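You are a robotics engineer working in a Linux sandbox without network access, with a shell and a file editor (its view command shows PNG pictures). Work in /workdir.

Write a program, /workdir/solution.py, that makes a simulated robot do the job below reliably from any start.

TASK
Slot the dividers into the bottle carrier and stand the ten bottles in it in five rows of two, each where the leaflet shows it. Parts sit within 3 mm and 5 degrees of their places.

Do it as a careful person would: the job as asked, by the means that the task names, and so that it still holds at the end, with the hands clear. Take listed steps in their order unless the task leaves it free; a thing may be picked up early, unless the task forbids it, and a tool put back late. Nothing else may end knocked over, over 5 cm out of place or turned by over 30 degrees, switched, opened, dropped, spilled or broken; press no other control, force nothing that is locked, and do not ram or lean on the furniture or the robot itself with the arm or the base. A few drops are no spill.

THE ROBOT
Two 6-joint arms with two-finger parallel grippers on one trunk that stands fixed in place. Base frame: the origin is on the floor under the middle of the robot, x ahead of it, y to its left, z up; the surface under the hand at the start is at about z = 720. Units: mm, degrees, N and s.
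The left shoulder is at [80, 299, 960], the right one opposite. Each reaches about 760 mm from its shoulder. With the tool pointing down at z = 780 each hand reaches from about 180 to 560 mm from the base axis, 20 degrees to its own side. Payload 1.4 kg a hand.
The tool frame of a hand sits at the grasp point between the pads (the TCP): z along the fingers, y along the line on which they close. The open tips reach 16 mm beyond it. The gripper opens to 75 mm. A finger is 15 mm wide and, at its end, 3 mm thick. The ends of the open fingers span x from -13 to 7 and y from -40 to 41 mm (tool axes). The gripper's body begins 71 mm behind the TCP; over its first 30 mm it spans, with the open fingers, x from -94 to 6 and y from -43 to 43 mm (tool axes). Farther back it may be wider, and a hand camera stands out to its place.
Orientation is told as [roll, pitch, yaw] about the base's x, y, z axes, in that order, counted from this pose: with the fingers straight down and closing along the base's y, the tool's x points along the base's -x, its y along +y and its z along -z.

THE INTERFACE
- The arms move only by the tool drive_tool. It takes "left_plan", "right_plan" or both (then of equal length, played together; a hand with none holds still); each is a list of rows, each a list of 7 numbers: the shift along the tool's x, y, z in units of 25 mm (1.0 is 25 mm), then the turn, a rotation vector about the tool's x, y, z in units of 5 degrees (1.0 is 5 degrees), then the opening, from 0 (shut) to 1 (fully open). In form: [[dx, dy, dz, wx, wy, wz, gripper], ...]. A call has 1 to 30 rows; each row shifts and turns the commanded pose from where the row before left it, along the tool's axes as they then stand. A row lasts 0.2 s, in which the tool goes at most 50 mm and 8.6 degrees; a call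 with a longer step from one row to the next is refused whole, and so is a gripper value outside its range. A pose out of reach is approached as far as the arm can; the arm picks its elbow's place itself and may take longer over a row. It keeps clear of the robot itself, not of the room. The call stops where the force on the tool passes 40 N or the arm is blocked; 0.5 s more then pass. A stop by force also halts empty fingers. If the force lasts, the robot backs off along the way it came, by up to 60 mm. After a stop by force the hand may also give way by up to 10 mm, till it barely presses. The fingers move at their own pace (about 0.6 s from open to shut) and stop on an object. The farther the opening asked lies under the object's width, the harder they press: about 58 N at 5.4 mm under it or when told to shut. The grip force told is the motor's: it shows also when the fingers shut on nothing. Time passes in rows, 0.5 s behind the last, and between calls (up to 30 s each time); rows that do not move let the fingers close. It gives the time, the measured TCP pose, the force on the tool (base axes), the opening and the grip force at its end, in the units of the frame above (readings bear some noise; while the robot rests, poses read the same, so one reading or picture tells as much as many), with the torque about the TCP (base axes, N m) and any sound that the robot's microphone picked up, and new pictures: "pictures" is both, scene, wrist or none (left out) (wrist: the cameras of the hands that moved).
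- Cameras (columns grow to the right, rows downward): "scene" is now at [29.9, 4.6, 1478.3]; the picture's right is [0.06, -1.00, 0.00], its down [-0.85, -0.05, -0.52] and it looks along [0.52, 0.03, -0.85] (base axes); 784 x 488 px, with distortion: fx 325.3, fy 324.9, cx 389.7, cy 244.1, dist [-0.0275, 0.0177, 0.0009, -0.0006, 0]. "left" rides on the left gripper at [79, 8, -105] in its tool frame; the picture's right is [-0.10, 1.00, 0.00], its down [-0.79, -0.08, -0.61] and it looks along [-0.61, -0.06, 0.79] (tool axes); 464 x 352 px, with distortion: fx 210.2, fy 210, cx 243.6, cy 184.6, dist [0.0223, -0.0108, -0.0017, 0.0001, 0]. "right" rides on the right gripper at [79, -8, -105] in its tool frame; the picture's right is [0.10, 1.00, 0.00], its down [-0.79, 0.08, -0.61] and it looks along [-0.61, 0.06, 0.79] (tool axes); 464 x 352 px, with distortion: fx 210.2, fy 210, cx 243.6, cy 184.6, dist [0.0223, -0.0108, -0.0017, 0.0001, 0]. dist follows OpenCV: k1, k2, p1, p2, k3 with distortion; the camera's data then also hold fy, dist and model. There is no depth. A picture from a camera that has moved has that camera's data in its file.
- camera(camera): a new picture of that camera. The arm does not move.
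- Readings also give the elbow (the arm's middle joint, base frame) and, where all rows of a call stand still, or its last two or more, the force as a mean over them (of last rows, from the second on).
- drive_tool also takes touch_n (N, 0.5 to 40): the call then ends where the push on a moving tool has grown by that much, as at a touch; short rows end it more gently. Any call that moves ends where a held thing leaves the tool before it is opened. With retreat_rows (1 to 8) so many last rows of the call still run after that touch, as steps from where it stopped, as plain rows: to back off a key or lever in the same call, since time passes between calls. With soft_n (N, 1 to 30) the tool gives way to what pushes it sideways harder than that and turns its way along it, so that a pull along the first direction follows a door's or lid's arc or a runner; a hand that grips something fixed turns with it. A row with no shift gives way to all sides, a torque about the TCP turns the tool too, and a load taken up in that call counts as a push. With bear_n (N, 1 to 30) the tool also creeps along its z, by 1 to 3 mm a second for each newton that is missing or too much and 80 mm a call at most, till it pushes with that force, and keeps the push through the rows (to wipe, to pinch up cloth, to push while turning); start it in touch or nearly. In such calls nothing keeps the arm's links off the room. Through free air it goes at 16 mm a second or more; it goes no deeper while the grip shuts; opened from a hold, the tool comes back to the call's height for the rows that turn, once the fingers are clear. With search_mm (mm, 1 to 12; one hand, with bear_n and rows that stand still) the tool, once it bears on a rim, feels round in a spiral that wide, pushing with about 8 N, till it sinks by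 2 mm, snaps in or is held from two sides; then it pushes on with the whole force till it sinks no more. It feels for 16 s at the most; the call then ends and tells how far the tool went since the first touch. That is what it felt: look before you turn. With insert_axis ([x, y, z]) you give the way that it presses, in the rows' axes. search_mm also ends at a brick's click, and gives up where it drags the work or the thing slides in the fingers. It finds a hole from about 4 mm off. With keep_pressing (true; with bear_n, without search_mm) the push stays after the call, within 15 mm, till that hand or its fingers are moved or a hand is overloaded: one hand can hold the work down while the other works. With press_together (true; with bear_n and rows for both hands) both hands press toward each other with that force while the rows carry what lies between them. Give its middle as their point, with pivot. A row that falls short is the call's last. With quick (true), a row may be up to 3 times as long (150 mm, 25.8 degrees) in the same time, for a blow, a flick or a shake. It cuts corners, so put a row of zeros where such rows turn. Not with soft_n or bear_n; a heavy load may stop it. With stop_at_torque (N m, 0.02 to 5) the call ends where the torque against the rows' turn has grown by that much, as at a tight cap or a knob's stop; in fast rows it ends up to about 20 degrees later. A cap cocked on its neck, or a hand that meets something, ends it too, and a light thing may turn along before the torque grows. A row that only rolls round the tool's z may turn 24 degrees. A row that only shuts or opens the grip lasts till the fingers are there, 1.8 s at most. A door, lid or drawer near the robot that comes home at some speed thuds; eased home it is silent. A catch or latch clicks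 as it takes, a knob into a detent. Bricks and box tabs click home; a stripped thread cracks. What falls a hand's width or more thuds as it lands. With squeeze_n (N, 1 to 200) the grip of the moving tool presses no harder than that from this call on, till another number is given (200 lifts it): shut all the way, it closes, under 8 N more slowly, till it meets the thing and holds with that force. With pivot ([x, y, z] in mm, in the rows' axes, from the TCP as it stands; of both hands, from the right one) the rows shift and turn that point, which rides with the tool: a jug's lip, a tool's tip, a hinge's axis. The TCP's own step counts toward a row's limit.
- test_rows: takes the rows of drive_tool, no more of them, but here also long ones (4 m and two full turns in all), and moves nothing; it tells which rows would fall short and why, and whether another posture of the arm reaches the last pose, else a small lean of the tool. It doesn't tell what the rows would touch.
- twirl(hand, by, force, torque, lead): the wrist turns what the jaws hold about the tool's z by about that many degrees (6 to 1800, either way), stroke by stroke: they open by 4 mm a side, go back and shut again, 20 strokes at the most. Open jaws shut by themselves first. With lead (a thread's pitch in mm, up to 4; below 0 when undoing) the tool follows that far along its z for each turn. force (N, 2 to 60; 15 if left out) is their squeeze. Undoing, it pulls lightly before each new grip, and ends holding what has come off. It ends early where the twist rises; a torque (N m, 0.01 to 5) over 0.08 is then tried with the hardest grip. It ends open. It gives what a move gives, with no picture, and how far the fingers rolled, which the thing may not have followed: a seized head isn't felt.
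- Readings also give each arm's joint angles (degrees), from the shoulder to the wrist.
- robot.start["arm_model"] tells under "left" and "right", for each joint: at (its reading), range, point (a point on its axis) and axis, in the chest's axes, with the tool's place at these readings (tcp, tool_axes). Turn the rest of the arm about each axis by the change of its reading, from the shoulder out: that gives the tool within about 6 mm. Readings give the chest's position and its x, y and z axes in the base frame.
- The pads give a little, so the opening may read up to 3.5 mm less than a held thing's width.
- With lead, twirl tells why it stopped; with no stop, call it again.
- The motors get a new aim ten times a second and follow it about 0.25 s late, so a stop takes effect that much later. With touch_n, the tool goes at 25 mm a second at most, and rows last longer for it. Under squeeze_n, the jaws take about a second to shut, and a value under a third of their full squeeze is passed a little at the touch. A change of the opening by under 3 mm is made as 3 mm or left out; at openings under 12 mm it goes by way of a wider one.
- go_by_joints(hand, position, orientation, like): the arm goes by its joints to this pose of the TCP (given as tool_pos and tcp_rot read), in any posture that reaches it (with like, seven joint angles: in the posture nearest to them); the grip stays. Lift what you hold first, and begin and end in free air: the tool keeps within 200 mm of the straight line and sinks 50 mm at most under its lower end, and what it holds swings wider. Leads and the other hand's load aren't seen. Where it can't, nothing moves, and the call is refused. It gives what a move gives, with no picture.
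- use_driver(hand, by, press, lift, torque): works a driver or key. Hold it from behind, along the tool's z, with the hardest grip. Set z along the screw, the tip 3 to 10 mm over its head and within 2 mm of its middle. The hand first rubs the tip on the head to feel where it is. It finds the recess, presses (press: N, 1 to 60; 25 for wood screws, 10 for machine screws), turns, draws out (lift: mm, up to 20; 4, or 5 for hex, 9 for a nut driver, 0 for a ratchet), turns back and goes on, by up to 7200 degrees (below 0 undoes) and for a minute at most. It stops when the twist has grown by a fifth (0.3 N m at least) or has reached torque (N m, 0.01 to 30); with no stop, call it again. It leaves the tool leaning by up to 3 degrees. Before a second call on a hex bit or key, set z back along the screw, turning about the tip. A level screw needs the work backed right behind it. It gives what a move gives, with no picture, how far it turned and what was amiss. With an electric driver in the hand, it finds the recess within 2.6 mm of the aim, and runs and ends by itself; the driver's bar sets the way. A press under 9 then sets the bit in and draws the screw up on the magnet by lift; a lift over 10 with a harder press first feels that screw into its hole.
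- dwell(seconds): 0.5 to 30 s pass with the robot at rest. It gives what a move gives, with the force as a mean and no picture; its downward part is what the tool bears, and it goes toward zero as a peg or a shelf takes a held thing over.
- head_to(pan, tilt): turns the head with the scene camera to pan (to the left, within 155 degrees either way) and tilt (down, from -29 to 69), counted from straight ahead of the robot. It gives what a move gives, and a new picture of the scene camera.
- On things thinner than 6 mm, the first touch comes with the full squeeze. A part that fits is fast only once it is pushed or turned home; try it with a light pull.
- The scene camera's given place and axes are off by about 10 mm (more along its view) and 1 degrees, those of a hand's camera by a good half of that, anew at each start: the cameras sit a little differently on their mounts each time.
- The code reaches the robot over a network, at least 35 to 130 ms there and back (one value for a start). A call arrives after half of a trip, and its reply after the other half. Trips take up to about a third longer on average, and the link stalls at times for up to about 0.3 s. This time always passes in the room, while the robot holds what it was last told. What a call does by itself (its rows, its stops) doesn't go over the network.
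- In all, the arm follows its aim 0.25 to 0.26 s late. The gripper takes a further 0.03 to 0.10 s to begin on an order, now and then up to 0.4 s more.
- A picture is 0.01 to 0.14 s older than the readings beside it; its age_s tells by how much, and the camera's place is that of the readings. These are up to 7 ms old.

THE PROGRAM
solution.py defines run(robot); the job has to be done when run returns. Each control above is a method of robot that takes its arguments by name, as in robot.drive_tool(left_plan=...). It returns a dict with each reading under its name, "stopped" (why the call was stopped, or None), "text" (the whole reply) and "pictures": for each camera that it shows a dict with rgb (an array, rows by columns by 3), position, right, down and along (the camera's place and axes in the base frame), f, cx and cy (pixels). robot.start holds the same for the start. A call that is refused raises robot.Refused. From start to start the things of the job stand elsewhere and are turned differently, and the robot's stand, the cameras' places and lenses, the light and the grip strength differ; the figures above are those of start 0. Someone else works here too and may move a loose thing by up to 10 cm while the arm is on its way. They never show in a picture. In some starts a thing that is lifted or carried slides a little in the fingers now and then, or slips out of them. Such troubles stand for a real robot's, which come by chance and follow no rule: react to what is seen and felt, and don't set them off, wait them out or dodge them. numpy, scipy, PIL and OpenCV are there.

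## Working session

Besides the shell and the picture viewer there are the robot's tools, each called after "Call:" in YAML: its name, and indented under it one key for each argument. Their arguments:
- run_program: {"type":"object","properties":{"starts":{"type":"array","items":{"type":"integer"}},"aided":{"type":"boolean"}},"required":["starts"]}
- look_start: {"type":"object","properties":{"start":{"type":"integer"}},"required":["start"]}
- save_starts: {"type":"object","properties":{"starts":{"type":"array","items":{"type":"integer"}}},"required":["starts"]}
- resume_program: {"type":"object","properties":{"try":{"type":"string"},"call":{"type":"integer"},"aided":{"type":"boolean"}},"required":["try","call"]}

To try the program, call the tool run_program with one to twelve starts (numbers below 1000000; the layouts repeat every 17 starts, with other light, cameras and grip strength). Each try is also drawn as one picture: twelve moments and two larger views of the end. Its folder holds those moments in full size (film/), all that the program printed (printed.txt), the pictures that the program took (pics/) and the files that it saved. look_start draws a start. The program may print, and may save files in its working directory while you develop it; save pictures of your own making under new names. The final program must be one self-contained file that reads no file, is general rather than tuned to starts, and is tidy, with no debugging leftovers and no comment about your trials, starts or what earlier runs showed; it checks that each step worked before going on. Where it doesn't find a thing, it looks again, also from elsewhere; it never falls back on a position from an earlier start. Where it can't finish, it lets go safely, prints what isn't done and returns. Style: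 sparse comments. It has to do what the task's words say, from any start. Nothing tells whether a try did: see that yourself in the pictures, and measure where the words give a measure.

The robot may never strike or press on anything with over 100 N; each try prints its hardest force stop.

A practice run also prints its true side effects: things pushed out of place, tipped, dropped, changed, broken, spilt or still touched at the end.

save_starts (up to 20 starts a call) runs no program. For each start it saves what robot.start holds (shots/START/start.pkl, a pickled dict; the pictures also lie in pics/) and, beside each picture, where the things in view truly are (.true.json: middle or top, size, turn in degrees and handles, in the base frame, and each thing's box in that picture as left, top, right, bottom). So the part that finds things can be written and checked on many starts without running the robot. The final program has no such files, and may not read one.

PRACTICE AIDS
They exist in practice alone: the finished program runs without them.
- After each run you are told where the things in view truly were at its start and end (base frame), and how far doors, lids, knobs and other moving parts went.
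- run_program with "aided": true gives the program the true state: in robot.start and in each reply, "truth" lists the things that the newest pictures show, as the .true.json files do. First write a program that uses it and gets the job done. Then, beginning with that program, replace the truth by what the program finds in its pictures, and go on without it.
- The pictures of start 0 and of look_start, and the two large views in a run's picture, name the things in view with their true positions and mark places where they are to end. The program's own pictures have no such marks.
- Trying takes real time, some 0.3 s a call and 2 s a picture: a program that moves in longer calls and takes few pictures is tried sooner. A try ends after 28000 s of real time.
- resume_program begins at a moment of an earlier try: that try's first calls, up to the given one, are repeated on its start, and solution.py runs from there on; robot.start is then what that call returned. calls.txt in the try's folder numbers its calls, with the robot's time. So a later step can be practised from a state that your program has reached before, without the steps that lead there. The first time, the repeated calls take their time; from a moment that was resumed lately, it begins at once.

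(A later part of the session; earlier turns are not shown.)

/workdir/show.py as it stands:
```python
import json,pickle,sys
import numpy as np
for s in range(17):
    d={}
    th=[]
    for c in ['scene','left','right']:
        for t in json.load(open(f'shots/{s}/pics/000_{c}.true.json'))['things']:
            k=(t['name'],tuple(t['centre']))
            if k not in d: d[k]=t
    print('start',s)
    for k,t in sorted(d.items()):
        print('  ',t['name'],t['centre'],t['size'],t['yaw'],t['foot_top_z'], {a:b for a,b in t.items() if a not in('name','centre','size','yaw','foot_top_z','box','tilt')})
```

View /workdir/v/s0.png

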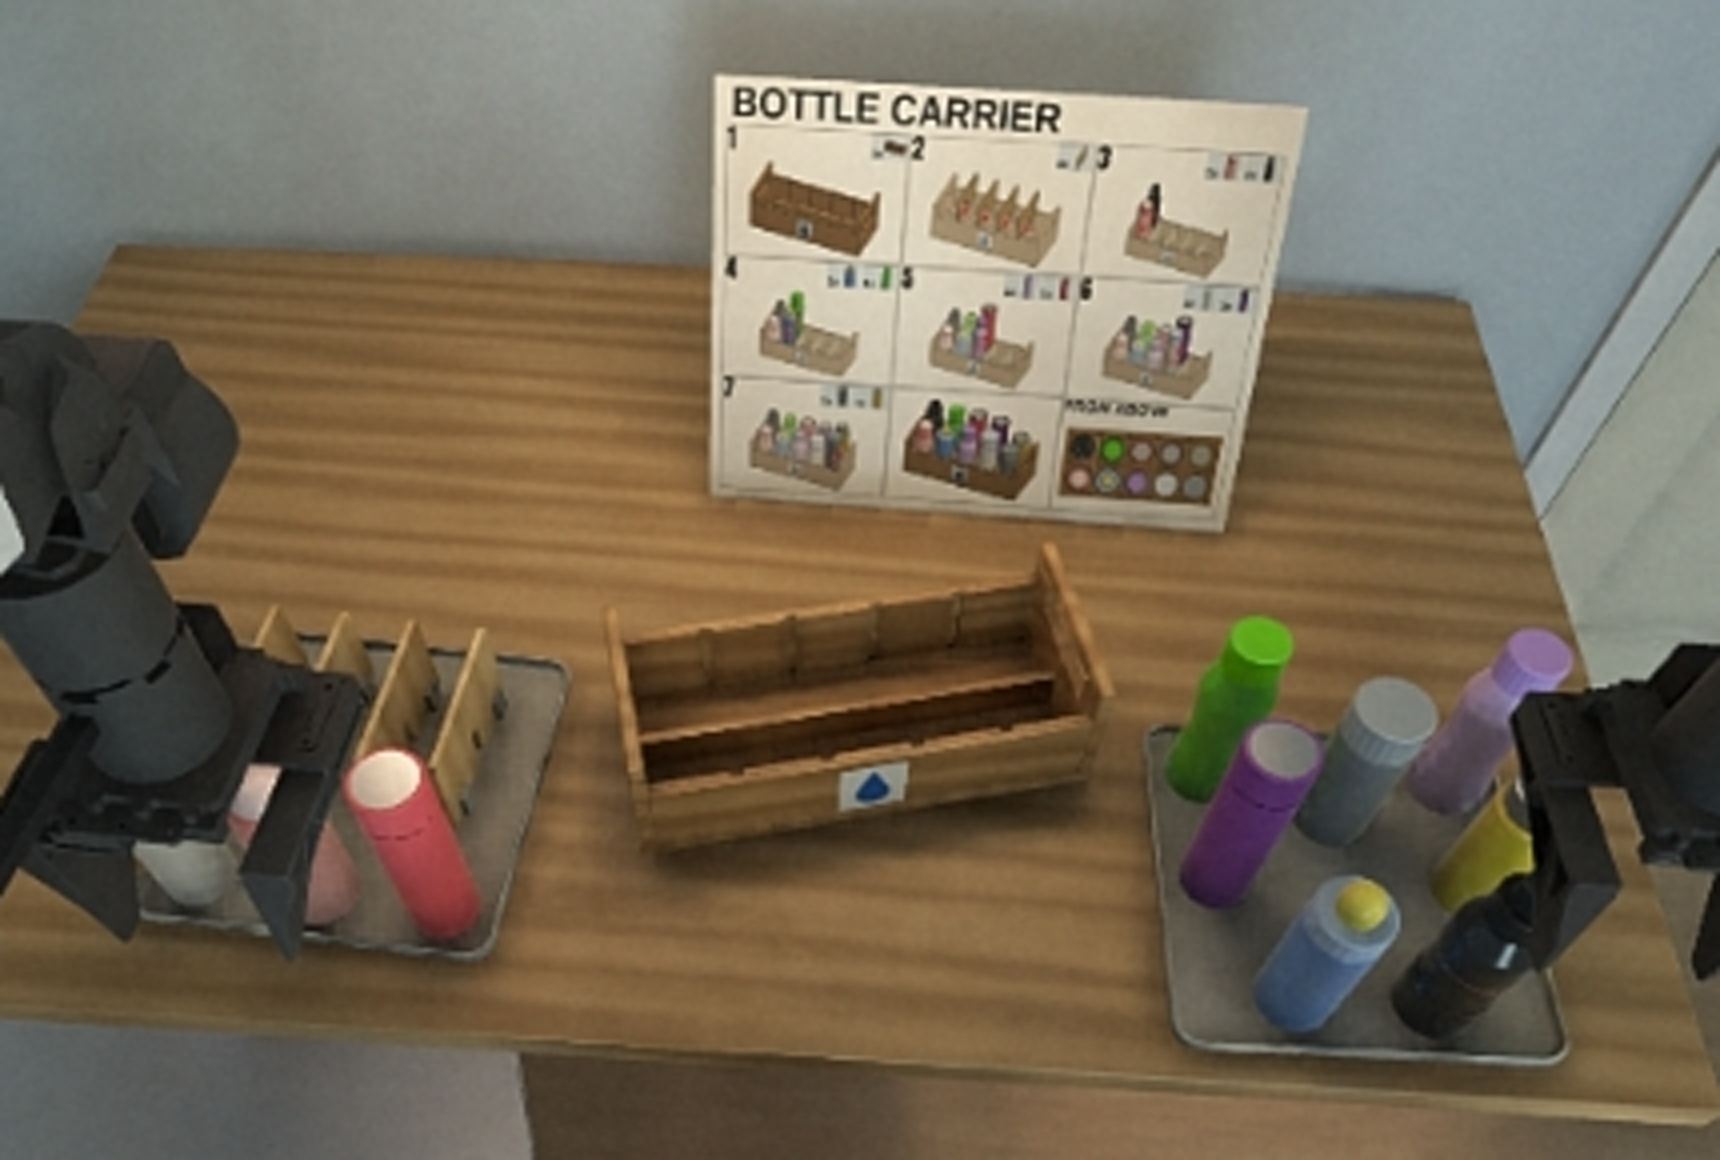

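View /workdir/v/a.png

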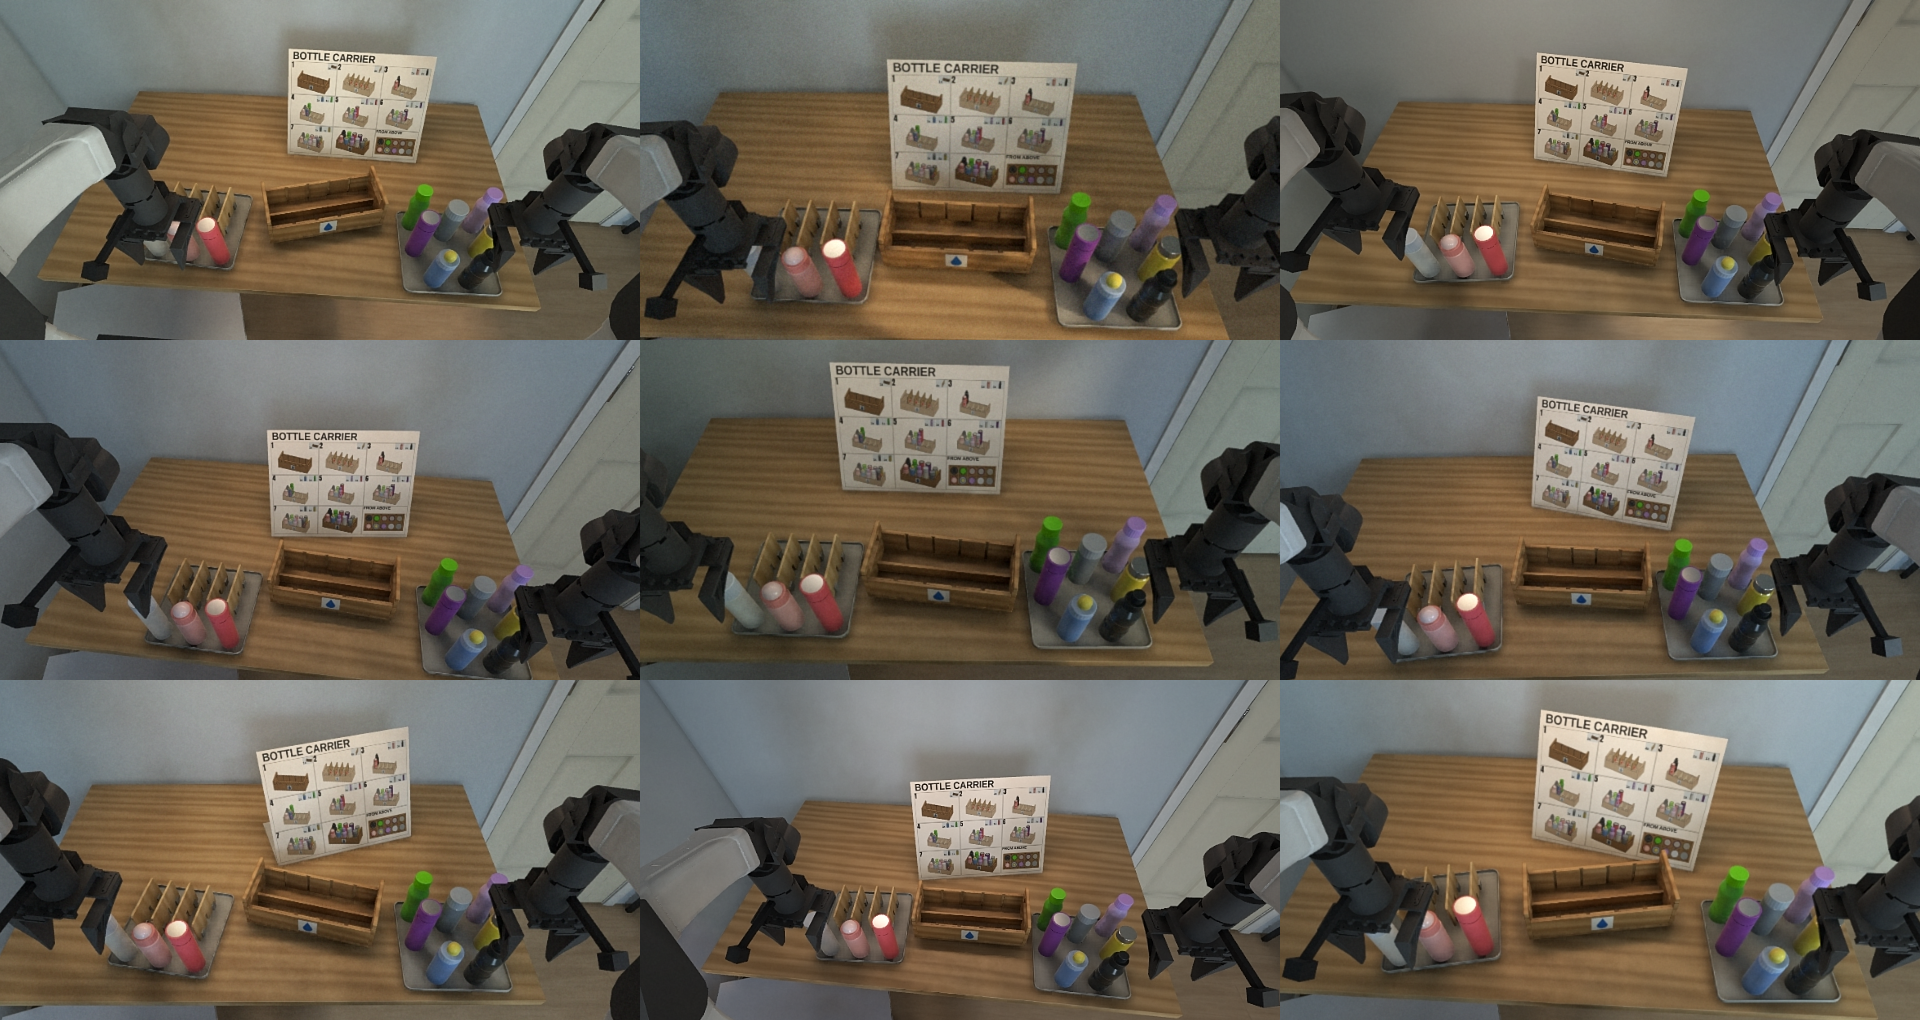

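View /workdir/v/b.png

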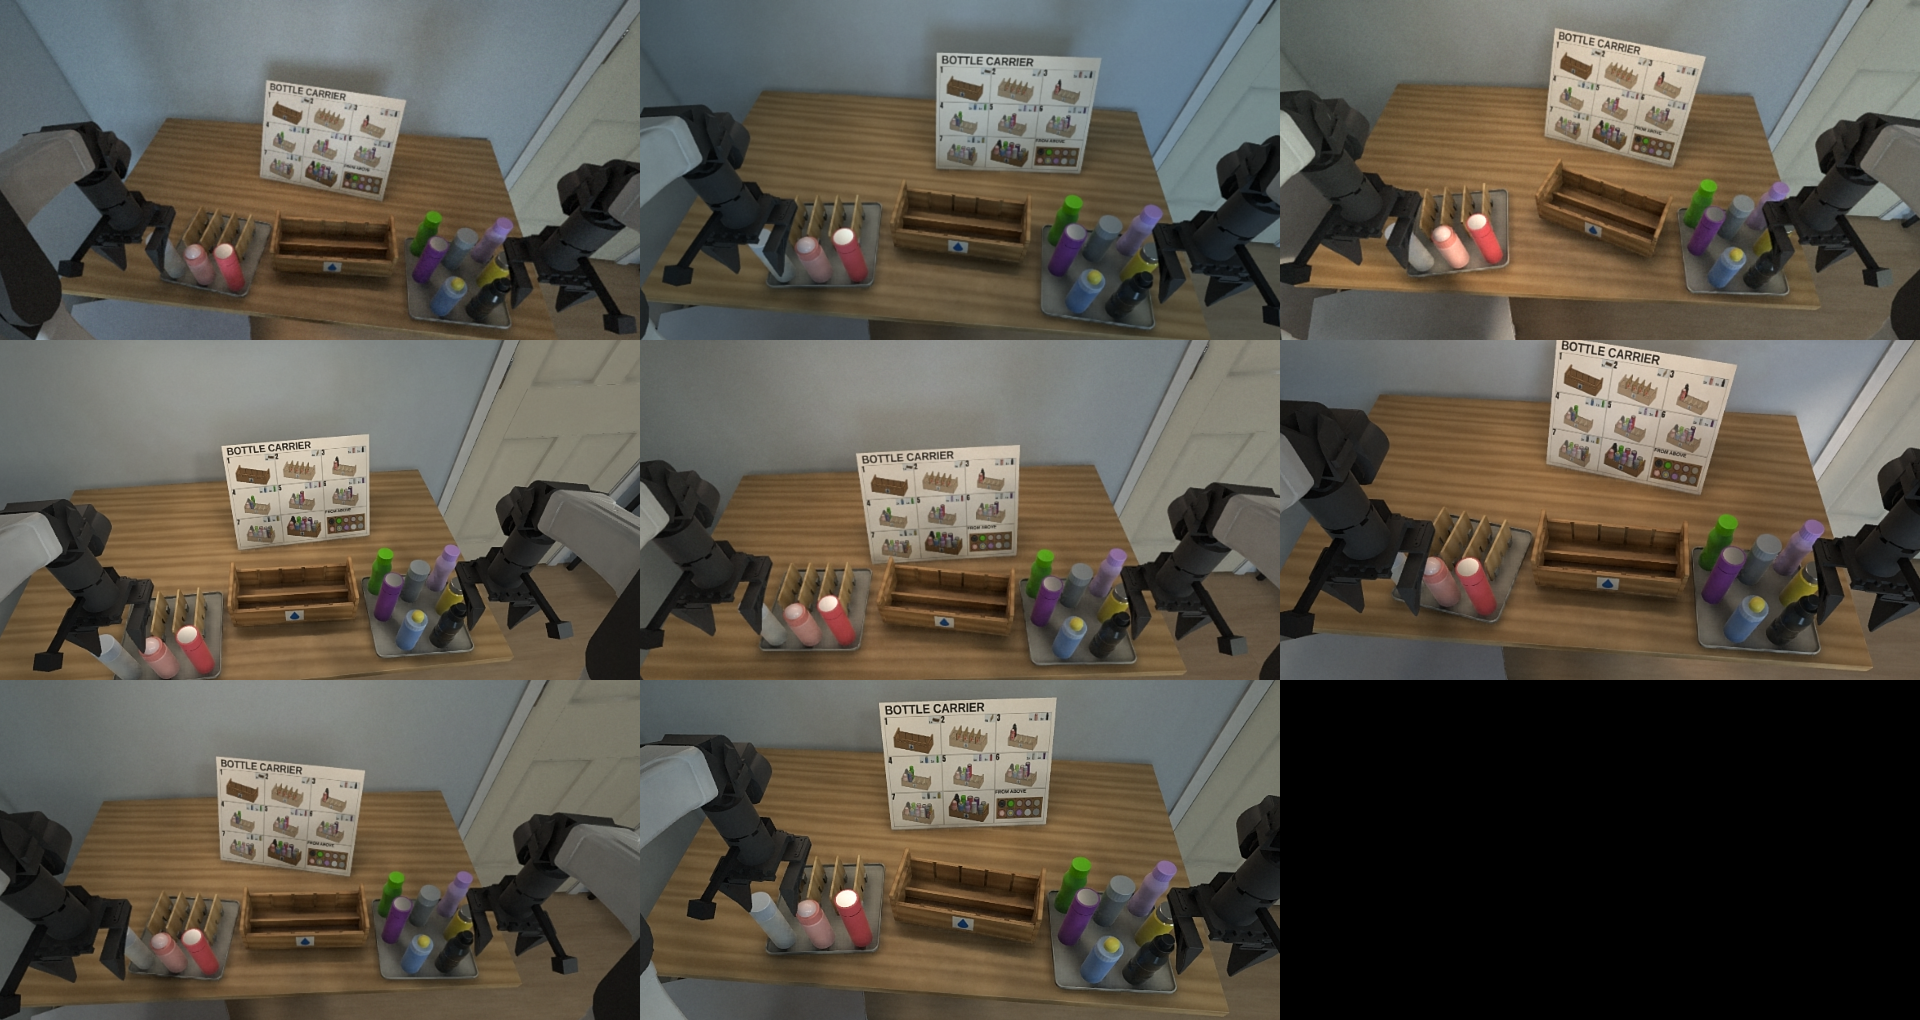

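```bash
cd /workdir; python3 show.py | grep -E "start|carrier|coral|tray|leaf|white"; python3 show.py | awk '{print $1,$2}' | sort | uniq -c | grep -v start; python3 -c "
import pickle,cv2,numpy as np
for s in range(17):
    d=pickle.load(open(f'shots/{s}/start.pkl','rb'))
    p=d['pictures']
    print(s,d['left_tool_pos'],d['right_tool_pos'],d['head pan, tilt'],d['chest position'],[ (p[c]['rgb'].shape[:2],p[c]['f']) for c in p],p['scene']['position'])
ims=[pickle.load(open(f'shots/{s}/start.pkl','rb'))['pictures']['scene']['rgb'][:,:,::-1] for s in range(17)]
cv2.imwrite('v/s0.png',cv2.resize(ims[1][50:290,300:540],None,fx=6,fy=6,interpolation=cv2.INTER_CUBIC))
"
```

```text
start 0
   bottle carrier [580.0, 10.0, 771.0] [320.0, 140.0, 102.0] -75.0 [720.0, 822.0] {}
   coral pocket flask [419.0, 273.0, 800.0] [47.0, 47.0, 152.0] 144.0 [724.0, 876.0] {}
   small bottle tray [477.0, -328.0, 726.0] [250.0, 250.0, 12.0] -89.0 [720.0, 732.0] {}
   small white bottle [432.0, 445.0, 799.0] [49.0, 49.0, 150.0] -105.0 [724.0, 874.0] {}
start 1
   bottle carrier [559.0, -4.0, 771.0] [320.0, 140.0, 102.0] -92.0 [720.0, 822.0] {}
   coral pocket flask [438.0, 223.0, 800.0] [47.0, 47.0, 152.0] 147.0 [724.0, 876.0] {}
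   small bottle tray [481.0, -334.0, 726.0] [250.0, 250.0, 12.0] -91.0 [720.0, 732.0] {}
   small white bottle [442.0, 395.0, 799.0] [49.0, 49.0, 150.0] -102.0 [724.0, 874.0] {}
start 2
   bottle carrier [549.0, -10.0, 771.0] [320.0, 140.0, 102.0] -99.0 [720.0, 822.0] {}
   coral pocket flask [437.0, 242.0, 800.0] [47.0, 47.0, 152.0] 152.0 [724.0, 876.0] {}
   small bottle tray [485.0, -337.0, 726.0] [250.0, 250.0, 12.0] -90.0 [720.0, 732.0] {}
   small white bottle [424.0, 414.0, 799.0] [49.0, 49.0, 150.0] -97.0 [724.0, 874.0] {}
start 3
   bottle carrier [573.0, -6.0, 771.0] [320.0, 140.0, 102.0] -94.0 [720.0, 822.0] {}
   coral pocket flask [391.0, 237.0, 800.0] [47.0, 47.0, 152.0] 147.0 [724.0, 876.0] {}
   small bottle tray [485.0, -354.0, 726.0] [250.0, 250.0, 12.0] -90.0 [720.0, 732.0] {}
   small white bottle [395.0, 409.0, 799.0] [49.0, 49.0, 150.0] -102.0 [724.0, 874.0] {}
start 4
   bottle carrier [530.0, 9.0, 771.0] [320.0, 140.0, 102.0] -97.0 [720.0, 822.0] {}
   coral pocket flask [415.0, 244.0, 800.0] [47.0, 47.0, 152.0] 146.0 [724.0, 876.0] {}
   small bottle tray [482.0, -302.0, 726.0] [250.0, 250.0, 12.0] -89.0 [720.0, 732.0] {}
   small white bottle [419.0, 416.0, 799.0] [49.0, 49.0, 150.0] -103.0 [724.0, 874.0] {}
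start 5
   bottle carrier [575.0, -2.0, 771.0] [320.0, 140.0, 102.0] -94.0 [720.0, 822.0] {}
   coral pocket flask [427.0, 227.0, 800.0] [47.0, 47.0, 152.0] 154.0 [724.0, 876.0] {}
   small bottle tray [485.0, -315.0, 726.0] [250.0, 250.0, 12.0] -90.0 [720.0, 732.0] {}
   small white bottle [410.0, 398.0, 799.0] [49.0, 49.0, 150.0] -95.0 [724.0, 874.0] {}
start 6
   bottle carrier [574.0, -21.0, 771.0] [320.0, 140.0, 102.0] -104.0 [720.0, 822.0] {}
   coral pocket flask [425.0, 263.0, 800.0] [47.0, 47.0, 152.0] 138.0 [724.0, 876.0] {}
   small bottle tray [478.0, -353.0, 726.0] [250.0, 250.0, 12.0] -92.0 [720.0, 732.0] {}
   small white bottle [453.0, 432.0, 799.0] [49.0, 49.0, 150.0] -111.0 [724.0, 874.0] {}
start 7
   bottle carrier [562.0, 6.0, 771.0] [320.0, 140.0, 102.0] -90.0 [720.0, 822.0] {}
   coral pocket flask [437.0, 224.0, 800.0] [47.0, 47.0, 152.0] 151.0 [724.0, 876.0] {}
   divider tray [521.0, 314.0, 732.0] [250.0, 250.0, 24.0] -87.0 [720.0, 744.0] {}
   small white bottle [429.0, 396.0, 799.0] [49.0, 49.0, 150.0] -98.0 [724.0, 874.0] {}
start 8
   bottle carrier [569.0, 17.0, 771.0] [320.0, 140.0, 102.0] -80.0 [720.0, 822.0] {}
   coral pocket flask [450.0, 261.0, 800.0] [47.0, 47.0, 152.0] 159.0 [724.0, 876.0] {}
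   small bottle tray [479.0, -351.0, 726.0] [250.0, 250.0, 12.0] -87.0 [720.0, 732.0] {}
   small white bottle [416.0, 429.0, 799.0] [49.0, 49.0, 150.0] -90.0 [724.0, 874.0] {}
start 9
   bottle carrier [534.0, 15.0, 771.0] [320.0, 140.0, 102.0] -87.0 [720.0, 822.0] {}
   coral pocket flask [405.0, 261.0, 800.0] [47.0, 47.0, 152.0] 142.0 [724.0, 876.0] {}
   small bottle tray [485.0, -315.0, 726.0] [250.0, 250.0, 12.0] -90.0 [720.0, 732.0] {}
   small white bottle [423.0, 432.0, 799.0] [49.0, 49.0, 150.0] -107.0 [724.0, 874.0] {}
start 10
   bottle carrier [575.0, 13.0, 771.0] [320.0, 140.0, 102.0] -94.0 [720.0, 822.0] {}
   coral pocket flask [433.0, 249.0, 800.0] [47.0, 47.0, 152.0] 153.0 [724.0, 876.0] {}
   small bottle tray [480.0, -310.0, 726.0] [250.0, 250.0, 12.0] -94.0 [720.0, 732.0] {}
   small white bottle [417.0, 421.0, 799.0] [49.0, 49.0, 150.0] -96.0 [724.0, 874.0] {}
start 11
   bottle carrier [562.0, -18.0, 771.0] [320.0, 140.0, 102.0] -111.0 [720.0, 822.0] {}
   coral pocket flask [428.0, 258.0, 800.0] [47.0, 47.0, 152.0] 158.0 [724.0, 876.0] {}
   small bottle tray [477.0, -349.0, 726.0] [250.0, 250.0, 12.0] -89.0 [720.0, 732.0] {}
   small white bottle [398.0, 427.0, 799.0] [49.0, 49.0, 150.0] -91.0 [724.0, 874.0] {}
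start 12
   bottle carrier [555.0, -12.0, 771.0] [320.0, 140.0, 102.0] -92.0 [720.0, 822.0] {}
   coral pocket flask [390.0, 216.0, 800.0] [47.0, 47.0, 152.0] 149.0 [724.0, 876.0] {}
   divider tray [476.0, 304.0, 732.0] [250.0, 250.0, 24.0] -89.0 [720.0, 744.0] {}
   small white bottle [387.0, 388.0, 799.0] [49.0, 49.0, 150.0] -100.0 [724.0, 874.0] {}
start 13
   bottle carrier [528.0, 3.0, 771.0] [320.0, 140.0, 102.0] -99.0 [720.0, 822.0] {}
   coral pocket flask [445.0, 259.0, 800.0] [47.0, 47.0, 152.0] 147.0 [724.0, 876.0] {}
   small bottle tray [478.0, -314.0, 726.0] [250.0, 250.0, 12.0] -91.0 [720.0, 732.0] {}
   small white bottle [449.0, 431.0, 799.0] [49.0, 49.0, 150.0] -102.0 [724.0, 874.0] {}
start 14
   bottle carrier [533.0, -4.0, 771.0] [320.0, 140.0, 102.0] -92.0 [720.0, 822.0] {}
   coral pocket flask [409.0, 257.0, 800.0] [47.0, 47.0, 152.0] 138.0 [724.0, 876.0] {}
   small bottle tray [473.0, -319.0, 726.0] [250.0, 250.0, 12.0] -90.0 [720.0, 732.0] {}
   small white bottle [441.0, 426.0, 799.0] [49.0, 49.0, 150.0] -111.0 [724.0, 874.0] {}
start 15
   bottle carrier [526.0, -1.0, 771.0] [320.0, 140.0, 102.0] -91.0 [720.0, 822.0] {}
   coral pocket flask [411.0, 250.0, 800.0] [47.0, 47.0, 152.0] 141.0 [724.0, 876.0] {}
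   small bottle tray [477.0, -319.0, 726.0] [250.0, 250.0, 12.0] -92.0 [720.0, 732.0] {}
   small white bottle [433.0, 420.0, 799.0] [49.0, 49.0, 150.0] -108.0 [724.0, 874.0] {}
start 16
   bottle carrier [548.0, -6.0, 771.0] [320.0, 140.0, 102.0] -97.0 [720.0, 822.0] {}
   coral pocket flask [445.0, 225.0, 800.0] [47.0, 47.0, 152.0] 154.0 [724.0, 876.0] {}
   divider tray [524.0, 320.0, 732.0] [250.0, 250.0, 24.0] -84.0 [720.0, 744.0] {}
   small white bottle [427.0, 397.0, 799.0] [49.0, 49.0, 150.0] -95.0 [724.0, 874.0] {}
     17 bottle carrier
     17 coral pocket
      1 divider [510.0,
      1 divider [511.0,
      1 divider [512.0,
      1 divider [513.0,
      1 divider [514.0,
      1 divider [515.0,
      1 divider [517.0,
      1 divider [518.0,
      1 divider [521.0,
      1 divider [529.0,
      1 divider [530.0,
      1 divider [532.0,
      1 divider [533.0,
      2 divider [534.0,
      3 divider [538.0,
      3 divider [539.0,
      1 divider [540.0,
      3 divider [541.0,
      1 divider [542.0,
      2 divider [543.0,
      1 divider [544.0,
      1 divider [545.0,
      4 divider [547.0,
      3 divider [548.0,
      3 divider [550.0,
      2 divider [551.0,
      1 divider [552.0,
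      4 divider [554.0,
      1 divider [555.0,
      2 divider [556.0,
      1 divider [557.0,
      1 divider [558.0,
      2 divider [559.0,
      1 divider [560.0,
      2 divider [561.0,
      1 divider [562.0,
      2 divider [564.0,
      1 divider [565.0,
      1 divider [566.0,
      2 divider [568.0,
      1 divider [569.0,
      1 divider [570.0,
      1 divider [571.0,
      1 divider [573.0,
      3 divider tray
     17 purple pocket
     17 small black
     17 small blue
     14 small bottle
     17 small green
     17 small grey
     17 small lilac
     17 small pink
     17 small white
     17 small yellow
0 [269.6, 291.6, 980.4] [311.5, -360.4, 955.7] [3.5, 58.6] [-0.2, -0.1, 959.9] [((488, 784), 325.3), ((352, 464), 210.2), ((352, 464), 210.2)] [  29.9    4.6 1478.3]
1 [297.4, 318.0, 958.1] [306.8, -377.1, 975.1] [0.1, 56.4] [-0.2, -0.1, 960.0] [((488, 784), 410.8), ((352, 464), 210.2), ((352, 464), 210.2)] [3.2900e+01 2.0000e-01 1.4813e+03]
2 [312.8, 369.3, 993.5] [309.1, -368.3, 954.6] [2.5, 56.3] [-0.0, -0.0, 960.0] [((488, 784), 346.0), ((352, 464), 210.2), ((352, 464), 210.2)] [  33.1    3.5 1481.3]
3 [287.5, 329.2, 1024.5] [310.3, -368.7, 955.2] [5.9, 55.1] [-0.2, 0.0, 960.0] [((488, 784), 328.1), ((352, 464), 210.2), ((352, 464), 210.2)] [  34.2    8.3 1483.1]
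4 [304.6, 384.6, 958.2] [310.5, -363.9, 953.9] [-0.1, 57.9] [0.1, -0.0, 960.0] [((488, 784), 399.1), ((352, 464), 210.2), ((352, 464), 210.2)] [ 3.1000e+01 -1.0000e-01  1.4793e+03]
5 [275.3, 340.4, 958.9] [308.9, -371.8, 955.8] [-0.8, 54.2] [-0.0, -0.1, 960.0] [((488, 784), 363.5), ((352, 464), 210.2), ((352, 464), 210.2)] [ 3.5700e+01 -1.2000e+00  1.4843e+03]
6 [306.1, 354.9, 1015.9] [308.5, -370.7, 977.1] [-0.6, 56.4] [-0.1, -0.0, 959.9] [((488, 784), 361.6), ((352, 464), 210.2), ((352, 464), 210.2)] [ 3.3000e+01 -9.0000e-01  1.4813e+03]
7 [313.6, 347.9, 957.5] [308.6, -372.0, 977.3] [5.7, 57.6] [0.0, 0.0, 960.1] [((488, 784), 305.2), ((352, 464), 210.2), ((352, 464), 210.2)] [  31.     7.7 1479.7]
8 [292.3, 326.1, 957.7] [311.6, -360.6, 956.6] [3.1, 57.8] [0.1, 0.1, 960.0] [((488, 784), 399.3), ((352, 464), 210.2), ((352, 464), 210.2)] [  30.9    4.1 1479.3]
9 [302.2, 383.9, 958.0] [311.4, -358.8, 954.9] [6.8, 54.6] [-0.0, -0.2, 960.0] [((488, 784), 315.9), ((352, 464), 210.2), ((352, 464), 210.2)] [  34.7    9.6 1483.9]
10 [304.1, 350.2, 957.8] [309.9, -365.7, 955.1] [5.1, 56.7] [-0.0, -0.0, 960.1] [((488, 784), 363.8), ((352, 464), 210.2), ((352, 464), 210.2)] [  32.3    7.  1480.8]
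11 [270.6, 353.5, 990.5] [311.2, -364.3, 953.3] [2.7, 58.8] [-0.0, -0.2, 960.0] [((488, 784), 337.1), ((352, 464), 210.2), ((352, 464), 210.2)] [  29.7    3.5 1478. ]
12 [329.0, 307.4, 958.1] [309.6, -371.8, 955.4] [-6.1, 52.8] [-0.1, -0.1, 960.0] [((488, 784), 332.9), ((352, 464), 210.2), ((352, 464), 210.2)] [  36.9   -8.8 1486.4]
13 [319.0, 355.7, 1003.5] [311.6, -364.1, 954.5] [-1.4, 54.3] [0.2, -0.1, 960.1] [((488, 784), 345.6), ((352, 464), 210.2), ((352, 464), 210.2)] [  35.6   -1.9 1484.2]
14 [258.1, 300.8, 1009.4] [309.9, -365.2, 956.1] [4.4, 58.3] [-0.2, -0.0, 960.1] [((488, 784), 395.9), ((352, 464), 210.2), ((352, 464), 210.2)] [  30.4    5.9 1478.8]
15 [259.5, 333.4, 1025.8] [310.9, -365.6, 953.7] [-2.0, 56.5] [-0.1, 0.1, 960.0] [((488, 784), 324.1), ((352, 464), 210.2), ((352, 464), 210.2)] [  32.8   -2.7 1481.2]
16 [364.8, 316.6, 958.5] [307.5, -374.1, 953.4] [3.8, 57.8] [-0.1, 0.2, 960.0] [((488, 784), 386.6), ((352, 464), 210.2), ((352, 464), 210.2)] [  30.9    5.1 1479.4]
```

View /workdir/v/s0.png

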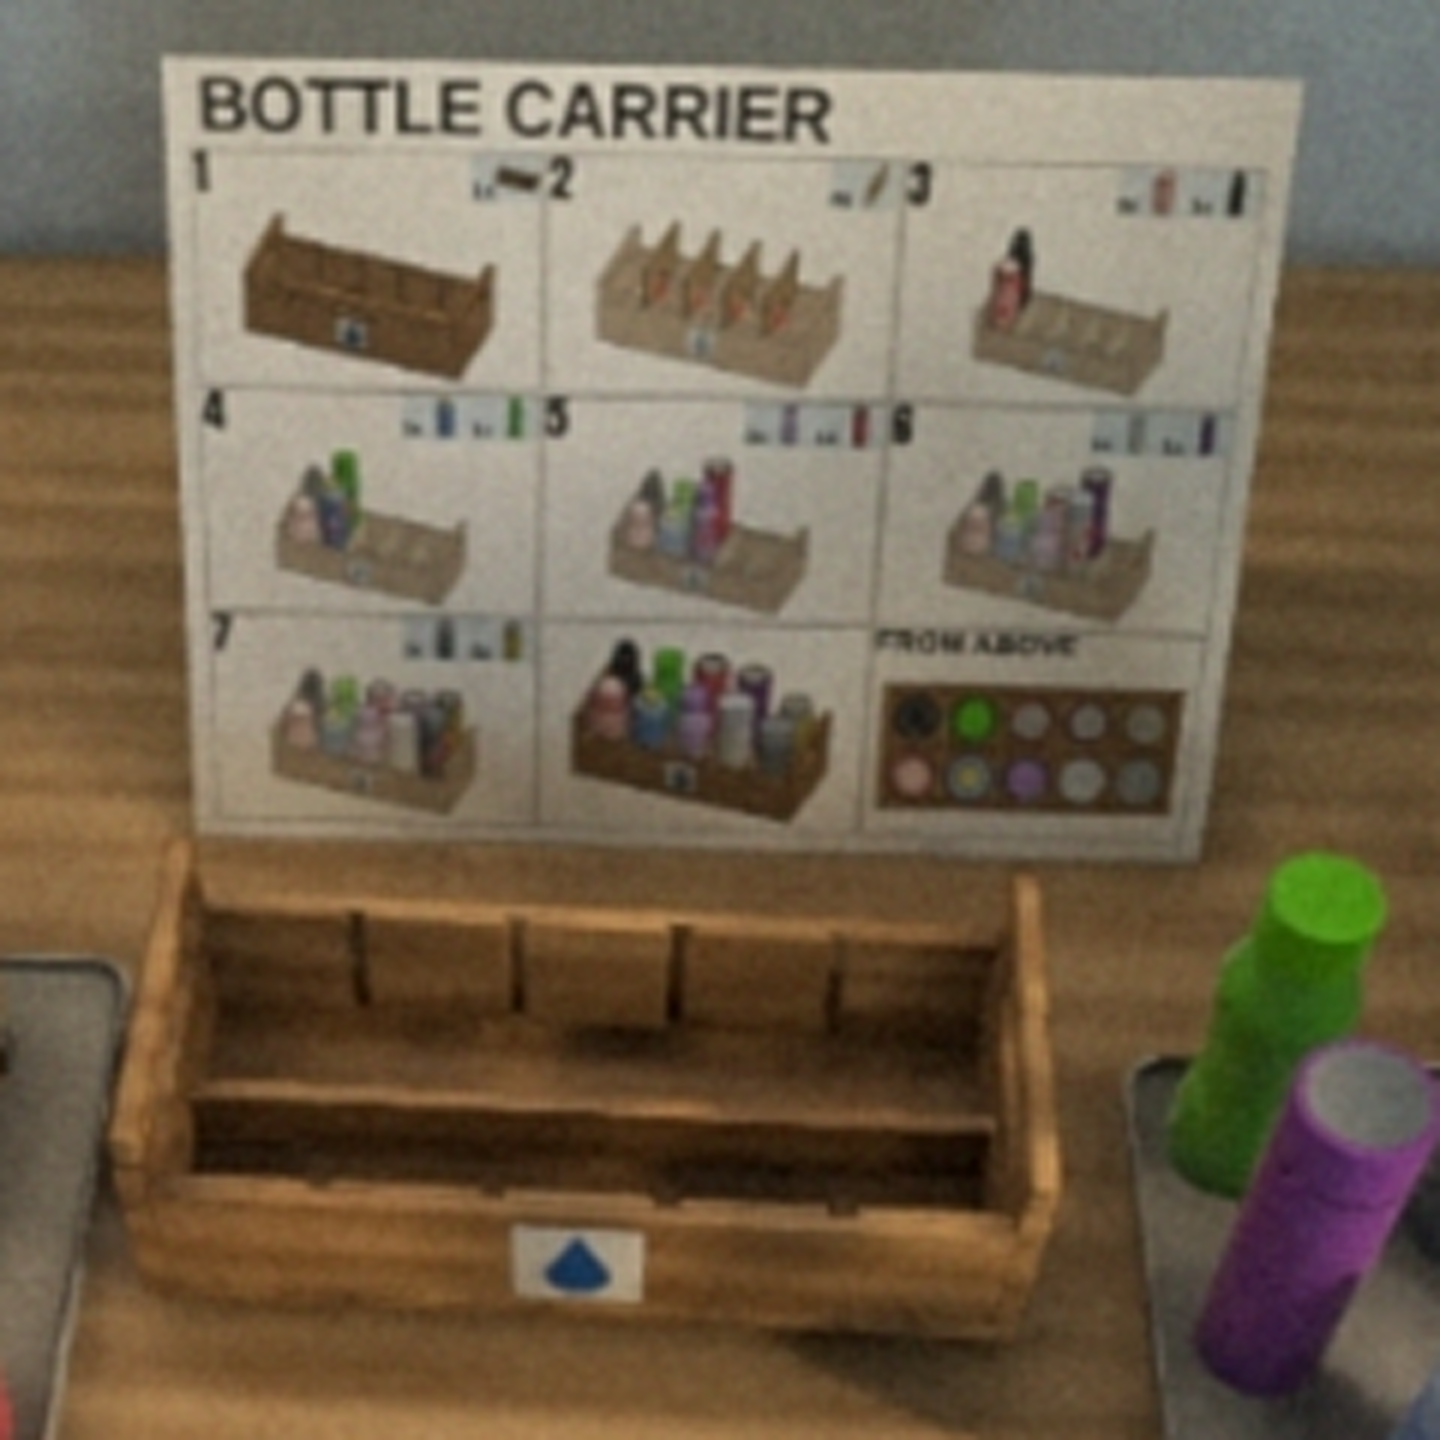

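Call:
look_start:
  start: 16

```text
time_s: 0.0
left_tool_pos: [364.8, 316.6, 958.5]
left_tcp_rot: [0.4, -0.2, -1.2]
left_ft_force: [0.7, 0.0, 0.1]
left_moment: [0.0, 0.0, -0.01]
left_gripper_width: 75.1
left_gripper_force: 0.1
left_joint angles: [-2.4, 16.8, 0.0, 90.1, 72.9, 90.4, -3.6]
left_elbow: [156.0, 304.0, 1213.2]
right_tool_pos: [307.5, -374.1, 953.4]
right_tcp_rot: [-0.4, 1.3, -0.7]
right_ft_force: [-0.2, 0.3, 1.3]
right_moment: [0.0, 0.01, 0.0]
right_gripper_width: 75.1
right_gripper_force: 0.0
right_joint angles: [-14.0, 7.7, 0.0, 102.7, 70.9, 90.7, -13.3]
right_elbow: [114.0, -312.9, 1222.0]
chest position: [-0.1, 0.2, 960.0]
chest axes: [[1.0, 0.0, 0.0], [0.0, 1.0, 0.0], [0.0, 0.0, 1.0]]
head pan, tilt: [3.8, 57.8]
pictures: runs/002_start16/pics/000_scene.png, runs/002_start16/pics/000_right.png, runs/002_start16/pics/000_left.png
```

View /workdir/runs/002_start16/pics/000_scene.png

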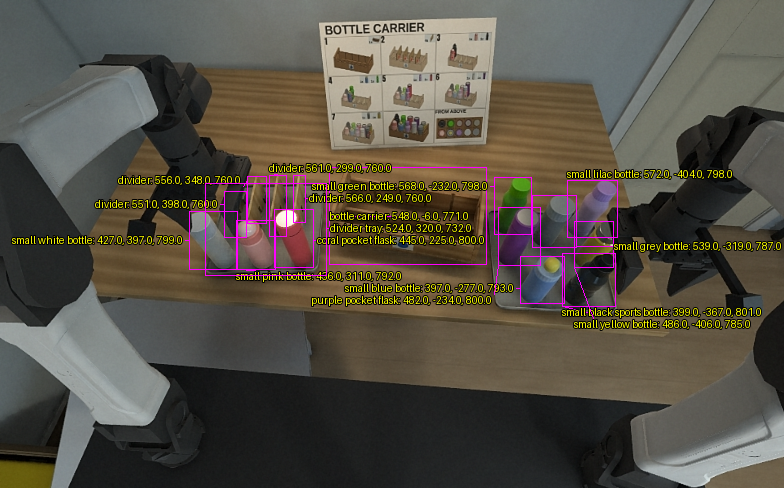

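```bash
mkdir -p /workdir/dev; cd /workdir/dev; cat > kin.py <<'E'
import numpy as np, cv2
from scipy.spatial.transform import Rotation as Rot

def rotv(v):
    return cv2.Rodrigues(np.asarray(v, float))[0]
def vec(R):
    return Rot.from_matrix(R).as_rotvec()
def pose(R=None, p=(0,0,0)):
    T=np.eye(4)
    if R is not None: T[:3,:3]=R
    T[:3,3]=p
    return T
def inv(T):
    return pose(T[:3,:3].T, -T[:3,:3].T@T[:3,3])
DOWN=np.diag([-1.,1,-1])
def rpy(r,p,y):
    return Rot.from_euler('xyz',[r,p,y],degrees=True).as_matrix()@DOWN
def tool(p,yaw,tilt):
    return pose(rpy(0,-tilt,yaw),p)
class Kin:
    def __init__(s,m,chest):
        idx=[i for i,a in enumerate(m['axis']) if np.linalg.norm(a)>.5]
        s.idx=idx
        s.at=np.array(m['at'])[idx]; s.rng=np.array(m['range'])[idx]
        s.pt=np.array(m['point'])[idx]+chest; s.ax=np.array(m['axis'])[idx]; s.ax/=np.linalg.norm(s.ax,axis=1)[:,None]
        s.T0=pose(Rot.from_matrix(np.array(m['tool_axes']).T).as_matrix(),np.array(m['tcp'])+chest)
    def fk(s,q,jac=False):
        T=np.eye(4); ax=[];pt=[]
        for a,p,d in zip(s.ax,s.pt,np.radians(q-s.at)):
            ax.append(T[:3,:3]@a); pt.append(T[:3,:3]@p+T[:3,3])
            R=rotv(a*d); T=T@pose(R,p-R@p)
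        T=T@s.T0
        if not jac: return T
        ax=np.array(ax);pt=np.array(pt)
        return T,np.vstack([np.cross(ax,T[:3,3]-pt).T,ax.T]),pt
    def ik(s,G,q=None):
        q=s.at.copy() if q is None else q.copy()
        for i in range(100):
            T,J,_=s.fk(q,True)
            e=np.r_[G[:3,3]-T[:3,3],200*vec(G[:3,:3]@T[:3,:3].T)]
            if np.linalg.norm(e)<.05: break
            J[3:]*=200
            d=np.degrees(np.linalg.solve(J.T@J+100*np.eye(6),J.T@e))
            d*=min(1,15/np.abs(d).max())
            q=np.clip(q+d,s.rng[:,0],s.rng[:,1])
        return q,np.linalg.norm(e)
E
cat > t1.py <<'E'
from kin import *
import pickle
np.set_printoptions(precision=1,suppress=True,linewidth=150)
d=pickle.load(open('../shots/0/start.pkl','rb'))
K={h:Kin(d['arm_model'][h],np.array(d['chest position'])) for h in('left','right')}
print(K['left'].T0, rpy(*d['left_tcp_rot'])*100, K['right'].T0[:3,:3]*100,rpy(*d['right_tcp_rot'])*100)
d2=pickle.load(open('../shots/16/start.pkl','rb'))
print(K['left'].fk(np.array(d2['left_joint angles'])[K['left'].idx])[:3,3],d2['left_tool_pos'])
for c in [(580,10,15),(562,-18,-21),(574,-21,-14),(575,-2,-4),(526,0,0),(585,-20,20)]:
    a=np.radians(c[2]); ey=np.array([-np.sin(a),np.cos(a),0]); ex=np.array([np.cos(a),np.sin(a),0])
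    print('carrier',c)
    for y in (91,-30,-91):
        out=[]
        for tilt in (20,30,40,50,60,70):
            p=np.array([c[0],c[1],790.])+ey*y
            q,e=K['left'].ik(tool(p,c[2],tilt)); q2,e2=K['left'].ik(tool(p+[0,0,85],c[2],tilt))
            out.append(f'{tilt}:{e:.0f}/{e2:.0f} el{q[2]:.0f}/{q2[2]:.0f}')
        print('  div',y,' | '.join(out))
    for nm,h,x,y in (('black','right',30,122),('green','right',30,61),('white','left',-30,-61),('coral','left',30,0)):
        out=[]
        for tilt in (20,30,40,50,60,70,80):
            p=np.array([c[0],c[1],850.])+ey*y+ex*x
            yaw=np.degrees(np.arctan2(p[1]-(300 if h=='left' else -300),p[0]-60))
            q,e=K[h].ik(tool(p,yaw,tilt)); q2,e2=K[h].ik(tool(p+[0,0,100],yaw,tilt))
            out.append(f'{tilt}:{e:.0f}/{e2:.0f} el{q2[2]:.0f}')
        print('  ',nm,' | '.join(out))
E
python3 t1.py
```

```text
[[ -1.    0.    0.  269.5]
 [  0.    1.    0.  291.5]
 [ -0.    0.   -1.  980.3]
 [  0.    0.    0.    1. ]] [[-100.     0.7    0.5]
 [   0.7  100.     1.2]
 [  -0.5    1.2 -100. ]] [[-100.     1.5   -2.3]
 [   1.5  100.    -0.3]
 [   2.3   -0.3 -100. ]] [[-100.     1.4   -2.3]
 [   1.4  100.    -0.3]
 [   2.3   -0.3 -100. ]]
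[364.5 316.6 958.4] [364.8, 316.6, 958.5]
carrier (580, 10, 15)
  div 91 20:0/0 el51/34 | 30:0/0 el70/60 | 40:0/0 el84/76 | 50:0/0 el94/89 | 60:0/0 el103/100 | 70:0/0 el109/108
  div -30 20:41/51 el9/2 | 30:20/31 el4/3 | 40:0/12 el14/9 | 50:0/0 el50/39 | 60:0/0 el64/59 | 70:0/0 el73/72
  div -91 20:75/82 el8/2 | 30:53/64 el11/3 | 40:37/47 el17/7 | 50:19/27 el25/4 | 60:3/10 el14/20 | 70:0/0 el41/38
   black 20:82/93 el13 | 30:52/69 el2 | 40:20/41 el4 | 50:0/13 el10 | 60:0/0 el48 | 70:0/0 el68 | 80:0/0 el79
   green 20:62/84 el25 | 30:35/56 el22 | 40:4/24 el2 | 50:0/0 el32 | 60:0/0 el62 | 70:0/0 el78 | 80:0/0 el88
   white 20:41/62 el25 | 30:12/31 el26 | 40:0/2 el14 | 50:0/0 el58 | 60:0/0 el77 | 70:0/0 el90 | 80:0/0 el100
   coral 20:40/63 el21 | 30:10/32 el22 | 40:0/1 el14 | 50:0/0 el59 | 60:0/0 el78 | 70:0/0 el91 | 80:0/0 el100
carrier (562, -18, -21)
  div 91 20:9/20 el8/27 | 30:0/0 el54/40 | 40:0/0 el75/67 | 50:0/0 el89/85 | 60:0/0 el100/98 | 70:0/0 el107/107
  div -30 20:22/33 el12/2 | 30:0/4 el38/13 | 40:0/0 el65/56 | 50:0/0 el81/76 | 60:0/0 el92/90 | 70:0/0 el99/100
  div -91 20:34/47 el2/4 | 30:7/19 el21/8 | 40:0/0 el53/41 | 50:0/0 el71/66 | 60:0/0 el84/81 | 70:0/0 el92/92
   black 20:90/112 el21 | 30:60/80 el24 | 40:33/51 el24 | 50:4/21 el2 | 60:0/0 el35 | 70:0/0 el60 | 80:0/0 el73
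   green 20:54/80 el21 | 30:26/48 el23 | 40:0/19 el20 | 50:0/0 el43 | 60:0/0 el67 | 70:0/0 el82 | 80:0/0 el92
   white 20:15/37 el26 | 30:0/9 el8 | 40:0/0 el54 | 50:0/0 el76 | 60:0/0 el91 | 70:0/0 el103 | 80:0/0 el111
   coral 20:43/66 el24 | 30:14/35 el25 | 40:0/5 el19 | 50:0/0 el56 | 60:0/0 el75 | 70:0/0 el89 | 80:0/0 el98
carrier (574, -21, -14)
  div 91 20:10/21 el8/27 | 30:0/0 el52/38 | 40:0/0 el74/66 | 50:0/0 el88/83 | 60:0/0 el99/96 | 70:0/0 el106/106
  div -30 20:33/44 el10/2 | 30:4/17 el18/4 | 40:0/0 el54/43 | 50:0/0 el72/67 | 60:0/0 el84/82 | 70:0/0 el92/92
  div -91 20:50/62 el11/3 | 30:25/36 el17/5 | 40:0/9 el26/5 | 50:0/0 el57/50 | 60:0/0 el72/69 | 70:0/0 el81/81
   black 20:94/113 el21 | 30:61/81 el24 | 40:35/53 el21 | 50:6/23 el2 | 60:0/0 el33 | 70:0/0 el59 | 80:0/0 el72
   green 20:57/84 el20 | 30:31/53 el23 | 40:1/21 el27 | 50:0/0 el37 | 60:0/0 el64 | 70:0/0 el80 | 80:0/0 el90
   white 20:29/47 el27 | 30:0/21 el12 | 40:0/0 el41 | 50:0/0 el68 | 60:0/0 el85 | 70:0/0 el97 | 80:0/0 el106
   coral 20:50/74 el23 | 30:22/43 el24 | 40:0/12 el26 | 50:0/0 el49 | 60:0/0 el71 | 70:0/0 el85 | 80:0/0 el95
carrier (575, -2, -4)
  div 91 20:0/9 el33/21 | 30:0/0 el63/53 | 40:0/0 el81/74 | 50:0/0 el94/89 | 60:0/0 el104/101 | 70:0/0 el110/110
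  div -30 20:32/42 el9/2 | 30:5/17 el18/3 | 40:0/0 el52/40 | 50:0/0 el70/64 | 60:0/0 el82/79 | 70:0/0 el90/90
  div -91 20:55/64 el10/2 | 30:28/41 el26/4 | 40:6/17 el21/8 | 50:0/0 el48/38 | 60:0/0 el65/61 | 70:0/0 el74/74
   black 20:90/111 el24 | 30:64/79 el26 | 40:35/51 el2 | 50:6/24 el4 | 60:0/0 el32 | 70:0/0 el59 | 80:0/0 el72
   green 20:64/88 el22 | 30:36/55 el25 | 40:7/27 el7 | 50:0/0 el30 | 60:0/0 el61 | 70:0/0 el77 | 80:0/0 el88
   white 20:29/49 el26 | 30:0/22 el20 | 40:0/0 el40 | 50:0/0 el67 | 60:0/0 el84 | 70:0/0 el97 | 80:0/0 el105
   coral 20:43/67 el22 | 30:14/36 el23 | 40:0/6 el20 | 50:0/0 el56 | 60:0/0 el75 | 70:0/0 el89 | 80:0/0 el98
carrier (526, 0, 0)
  div 91 20:0/0 el68/57 | 30:0/0 el85/76 | 40:0/0 el98/91 | 50:0/0 el108/104 | 60:0/0 el117/114 | 70:0/0 el122/122
  div -30 20:4/18 el17/4 | 30:0/0 el52/36 | 40:0/0 el70/61 | 50:0/0 el83/77 | 60:0/0 el93/90 | 70:0/0 el99/99
  div -91 20:30/45 el27/4 | 30:10/22 el19/8 | 40:0/0 el44/24 | 50:0/0 el63/55 | 60:0/0 el75/71 | 70:0/0 el83/82
   black 20:64/82 el2 | 30:33/53 el3 | 40:3/25 el6 | 50:0/0 el34 | 60:0/0 el63 | 70:0/0 el79 | 80:0/0 el89
   green 20:38/58 el25 | 30:8/28 el2 | 40:0/0 el23 | 50:0/0 el61 | 60:0/0 el79 | 70:0/0 el92 | 80:0/0 el101
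   white 20:4/29 el9 | 30:0/0 el25 | 40:0/0 el62 | 50:0/0 el81 | 60:0/0 el96 | 70:0/0 el107 | 80:0/0 el116
   coral 20:14/37 el24 | 30:0/8 el20 | 40:0/0 el55 | 50:0/0 el76 | 60:0/0 el92 | 70:0/0 el103 | 80:0/0 el112
carrier (585, -20, 20)
  div 91 20:0/4 el39/11 | 30:0/0 el60/48 | 40:0/0 el74/66 | 50:0/0 el85/79 | 60:0/0 el93/89 | 70:0/0 el99/98
  div -30 20:59/68 el9/2 | 30:42/52 el6/4 | 40:25/35 el19/9 | 50:9/18 el19/19 | 60:0/0 el35/15 | 70:0/0 el51/49
  div -91 20:96/102 el8/2 | 30:76/88 el11/4 | 40:62/72 el17/8 | 50:49/54 el21/11 | 60:35/39 el17/17 | 70:23/23 el9/25
   black 20:65/85 el23 | 30:35/53 el2 | 40:4/25 el4 | 50:0/0 el33 | 60:0/0 el62 | 70:0/0 el78 | 80:0/0 el88
   green 20:51/74 el23 | 30:23/41 el27 | 40:0/14 el3 | 50:0/0 el48 | 60:0/0 el70 | 70:0/0 el85 | 80:0/0 el94
   white 20:60/78 el26 | 30:31/48 el27 | 40:0/21 el17 | 50:0/0 el39 | 60:0/0 el65 | 70:0/0 el80 | 80:0/0 el91
   coral 20:50/74 el22 | 30:21/43 el23 | 40:0/12 el25 | 50:0/0 el49 | 60:0/0 el71 | 70:0/0 el85 | 80:0/0 el95
```

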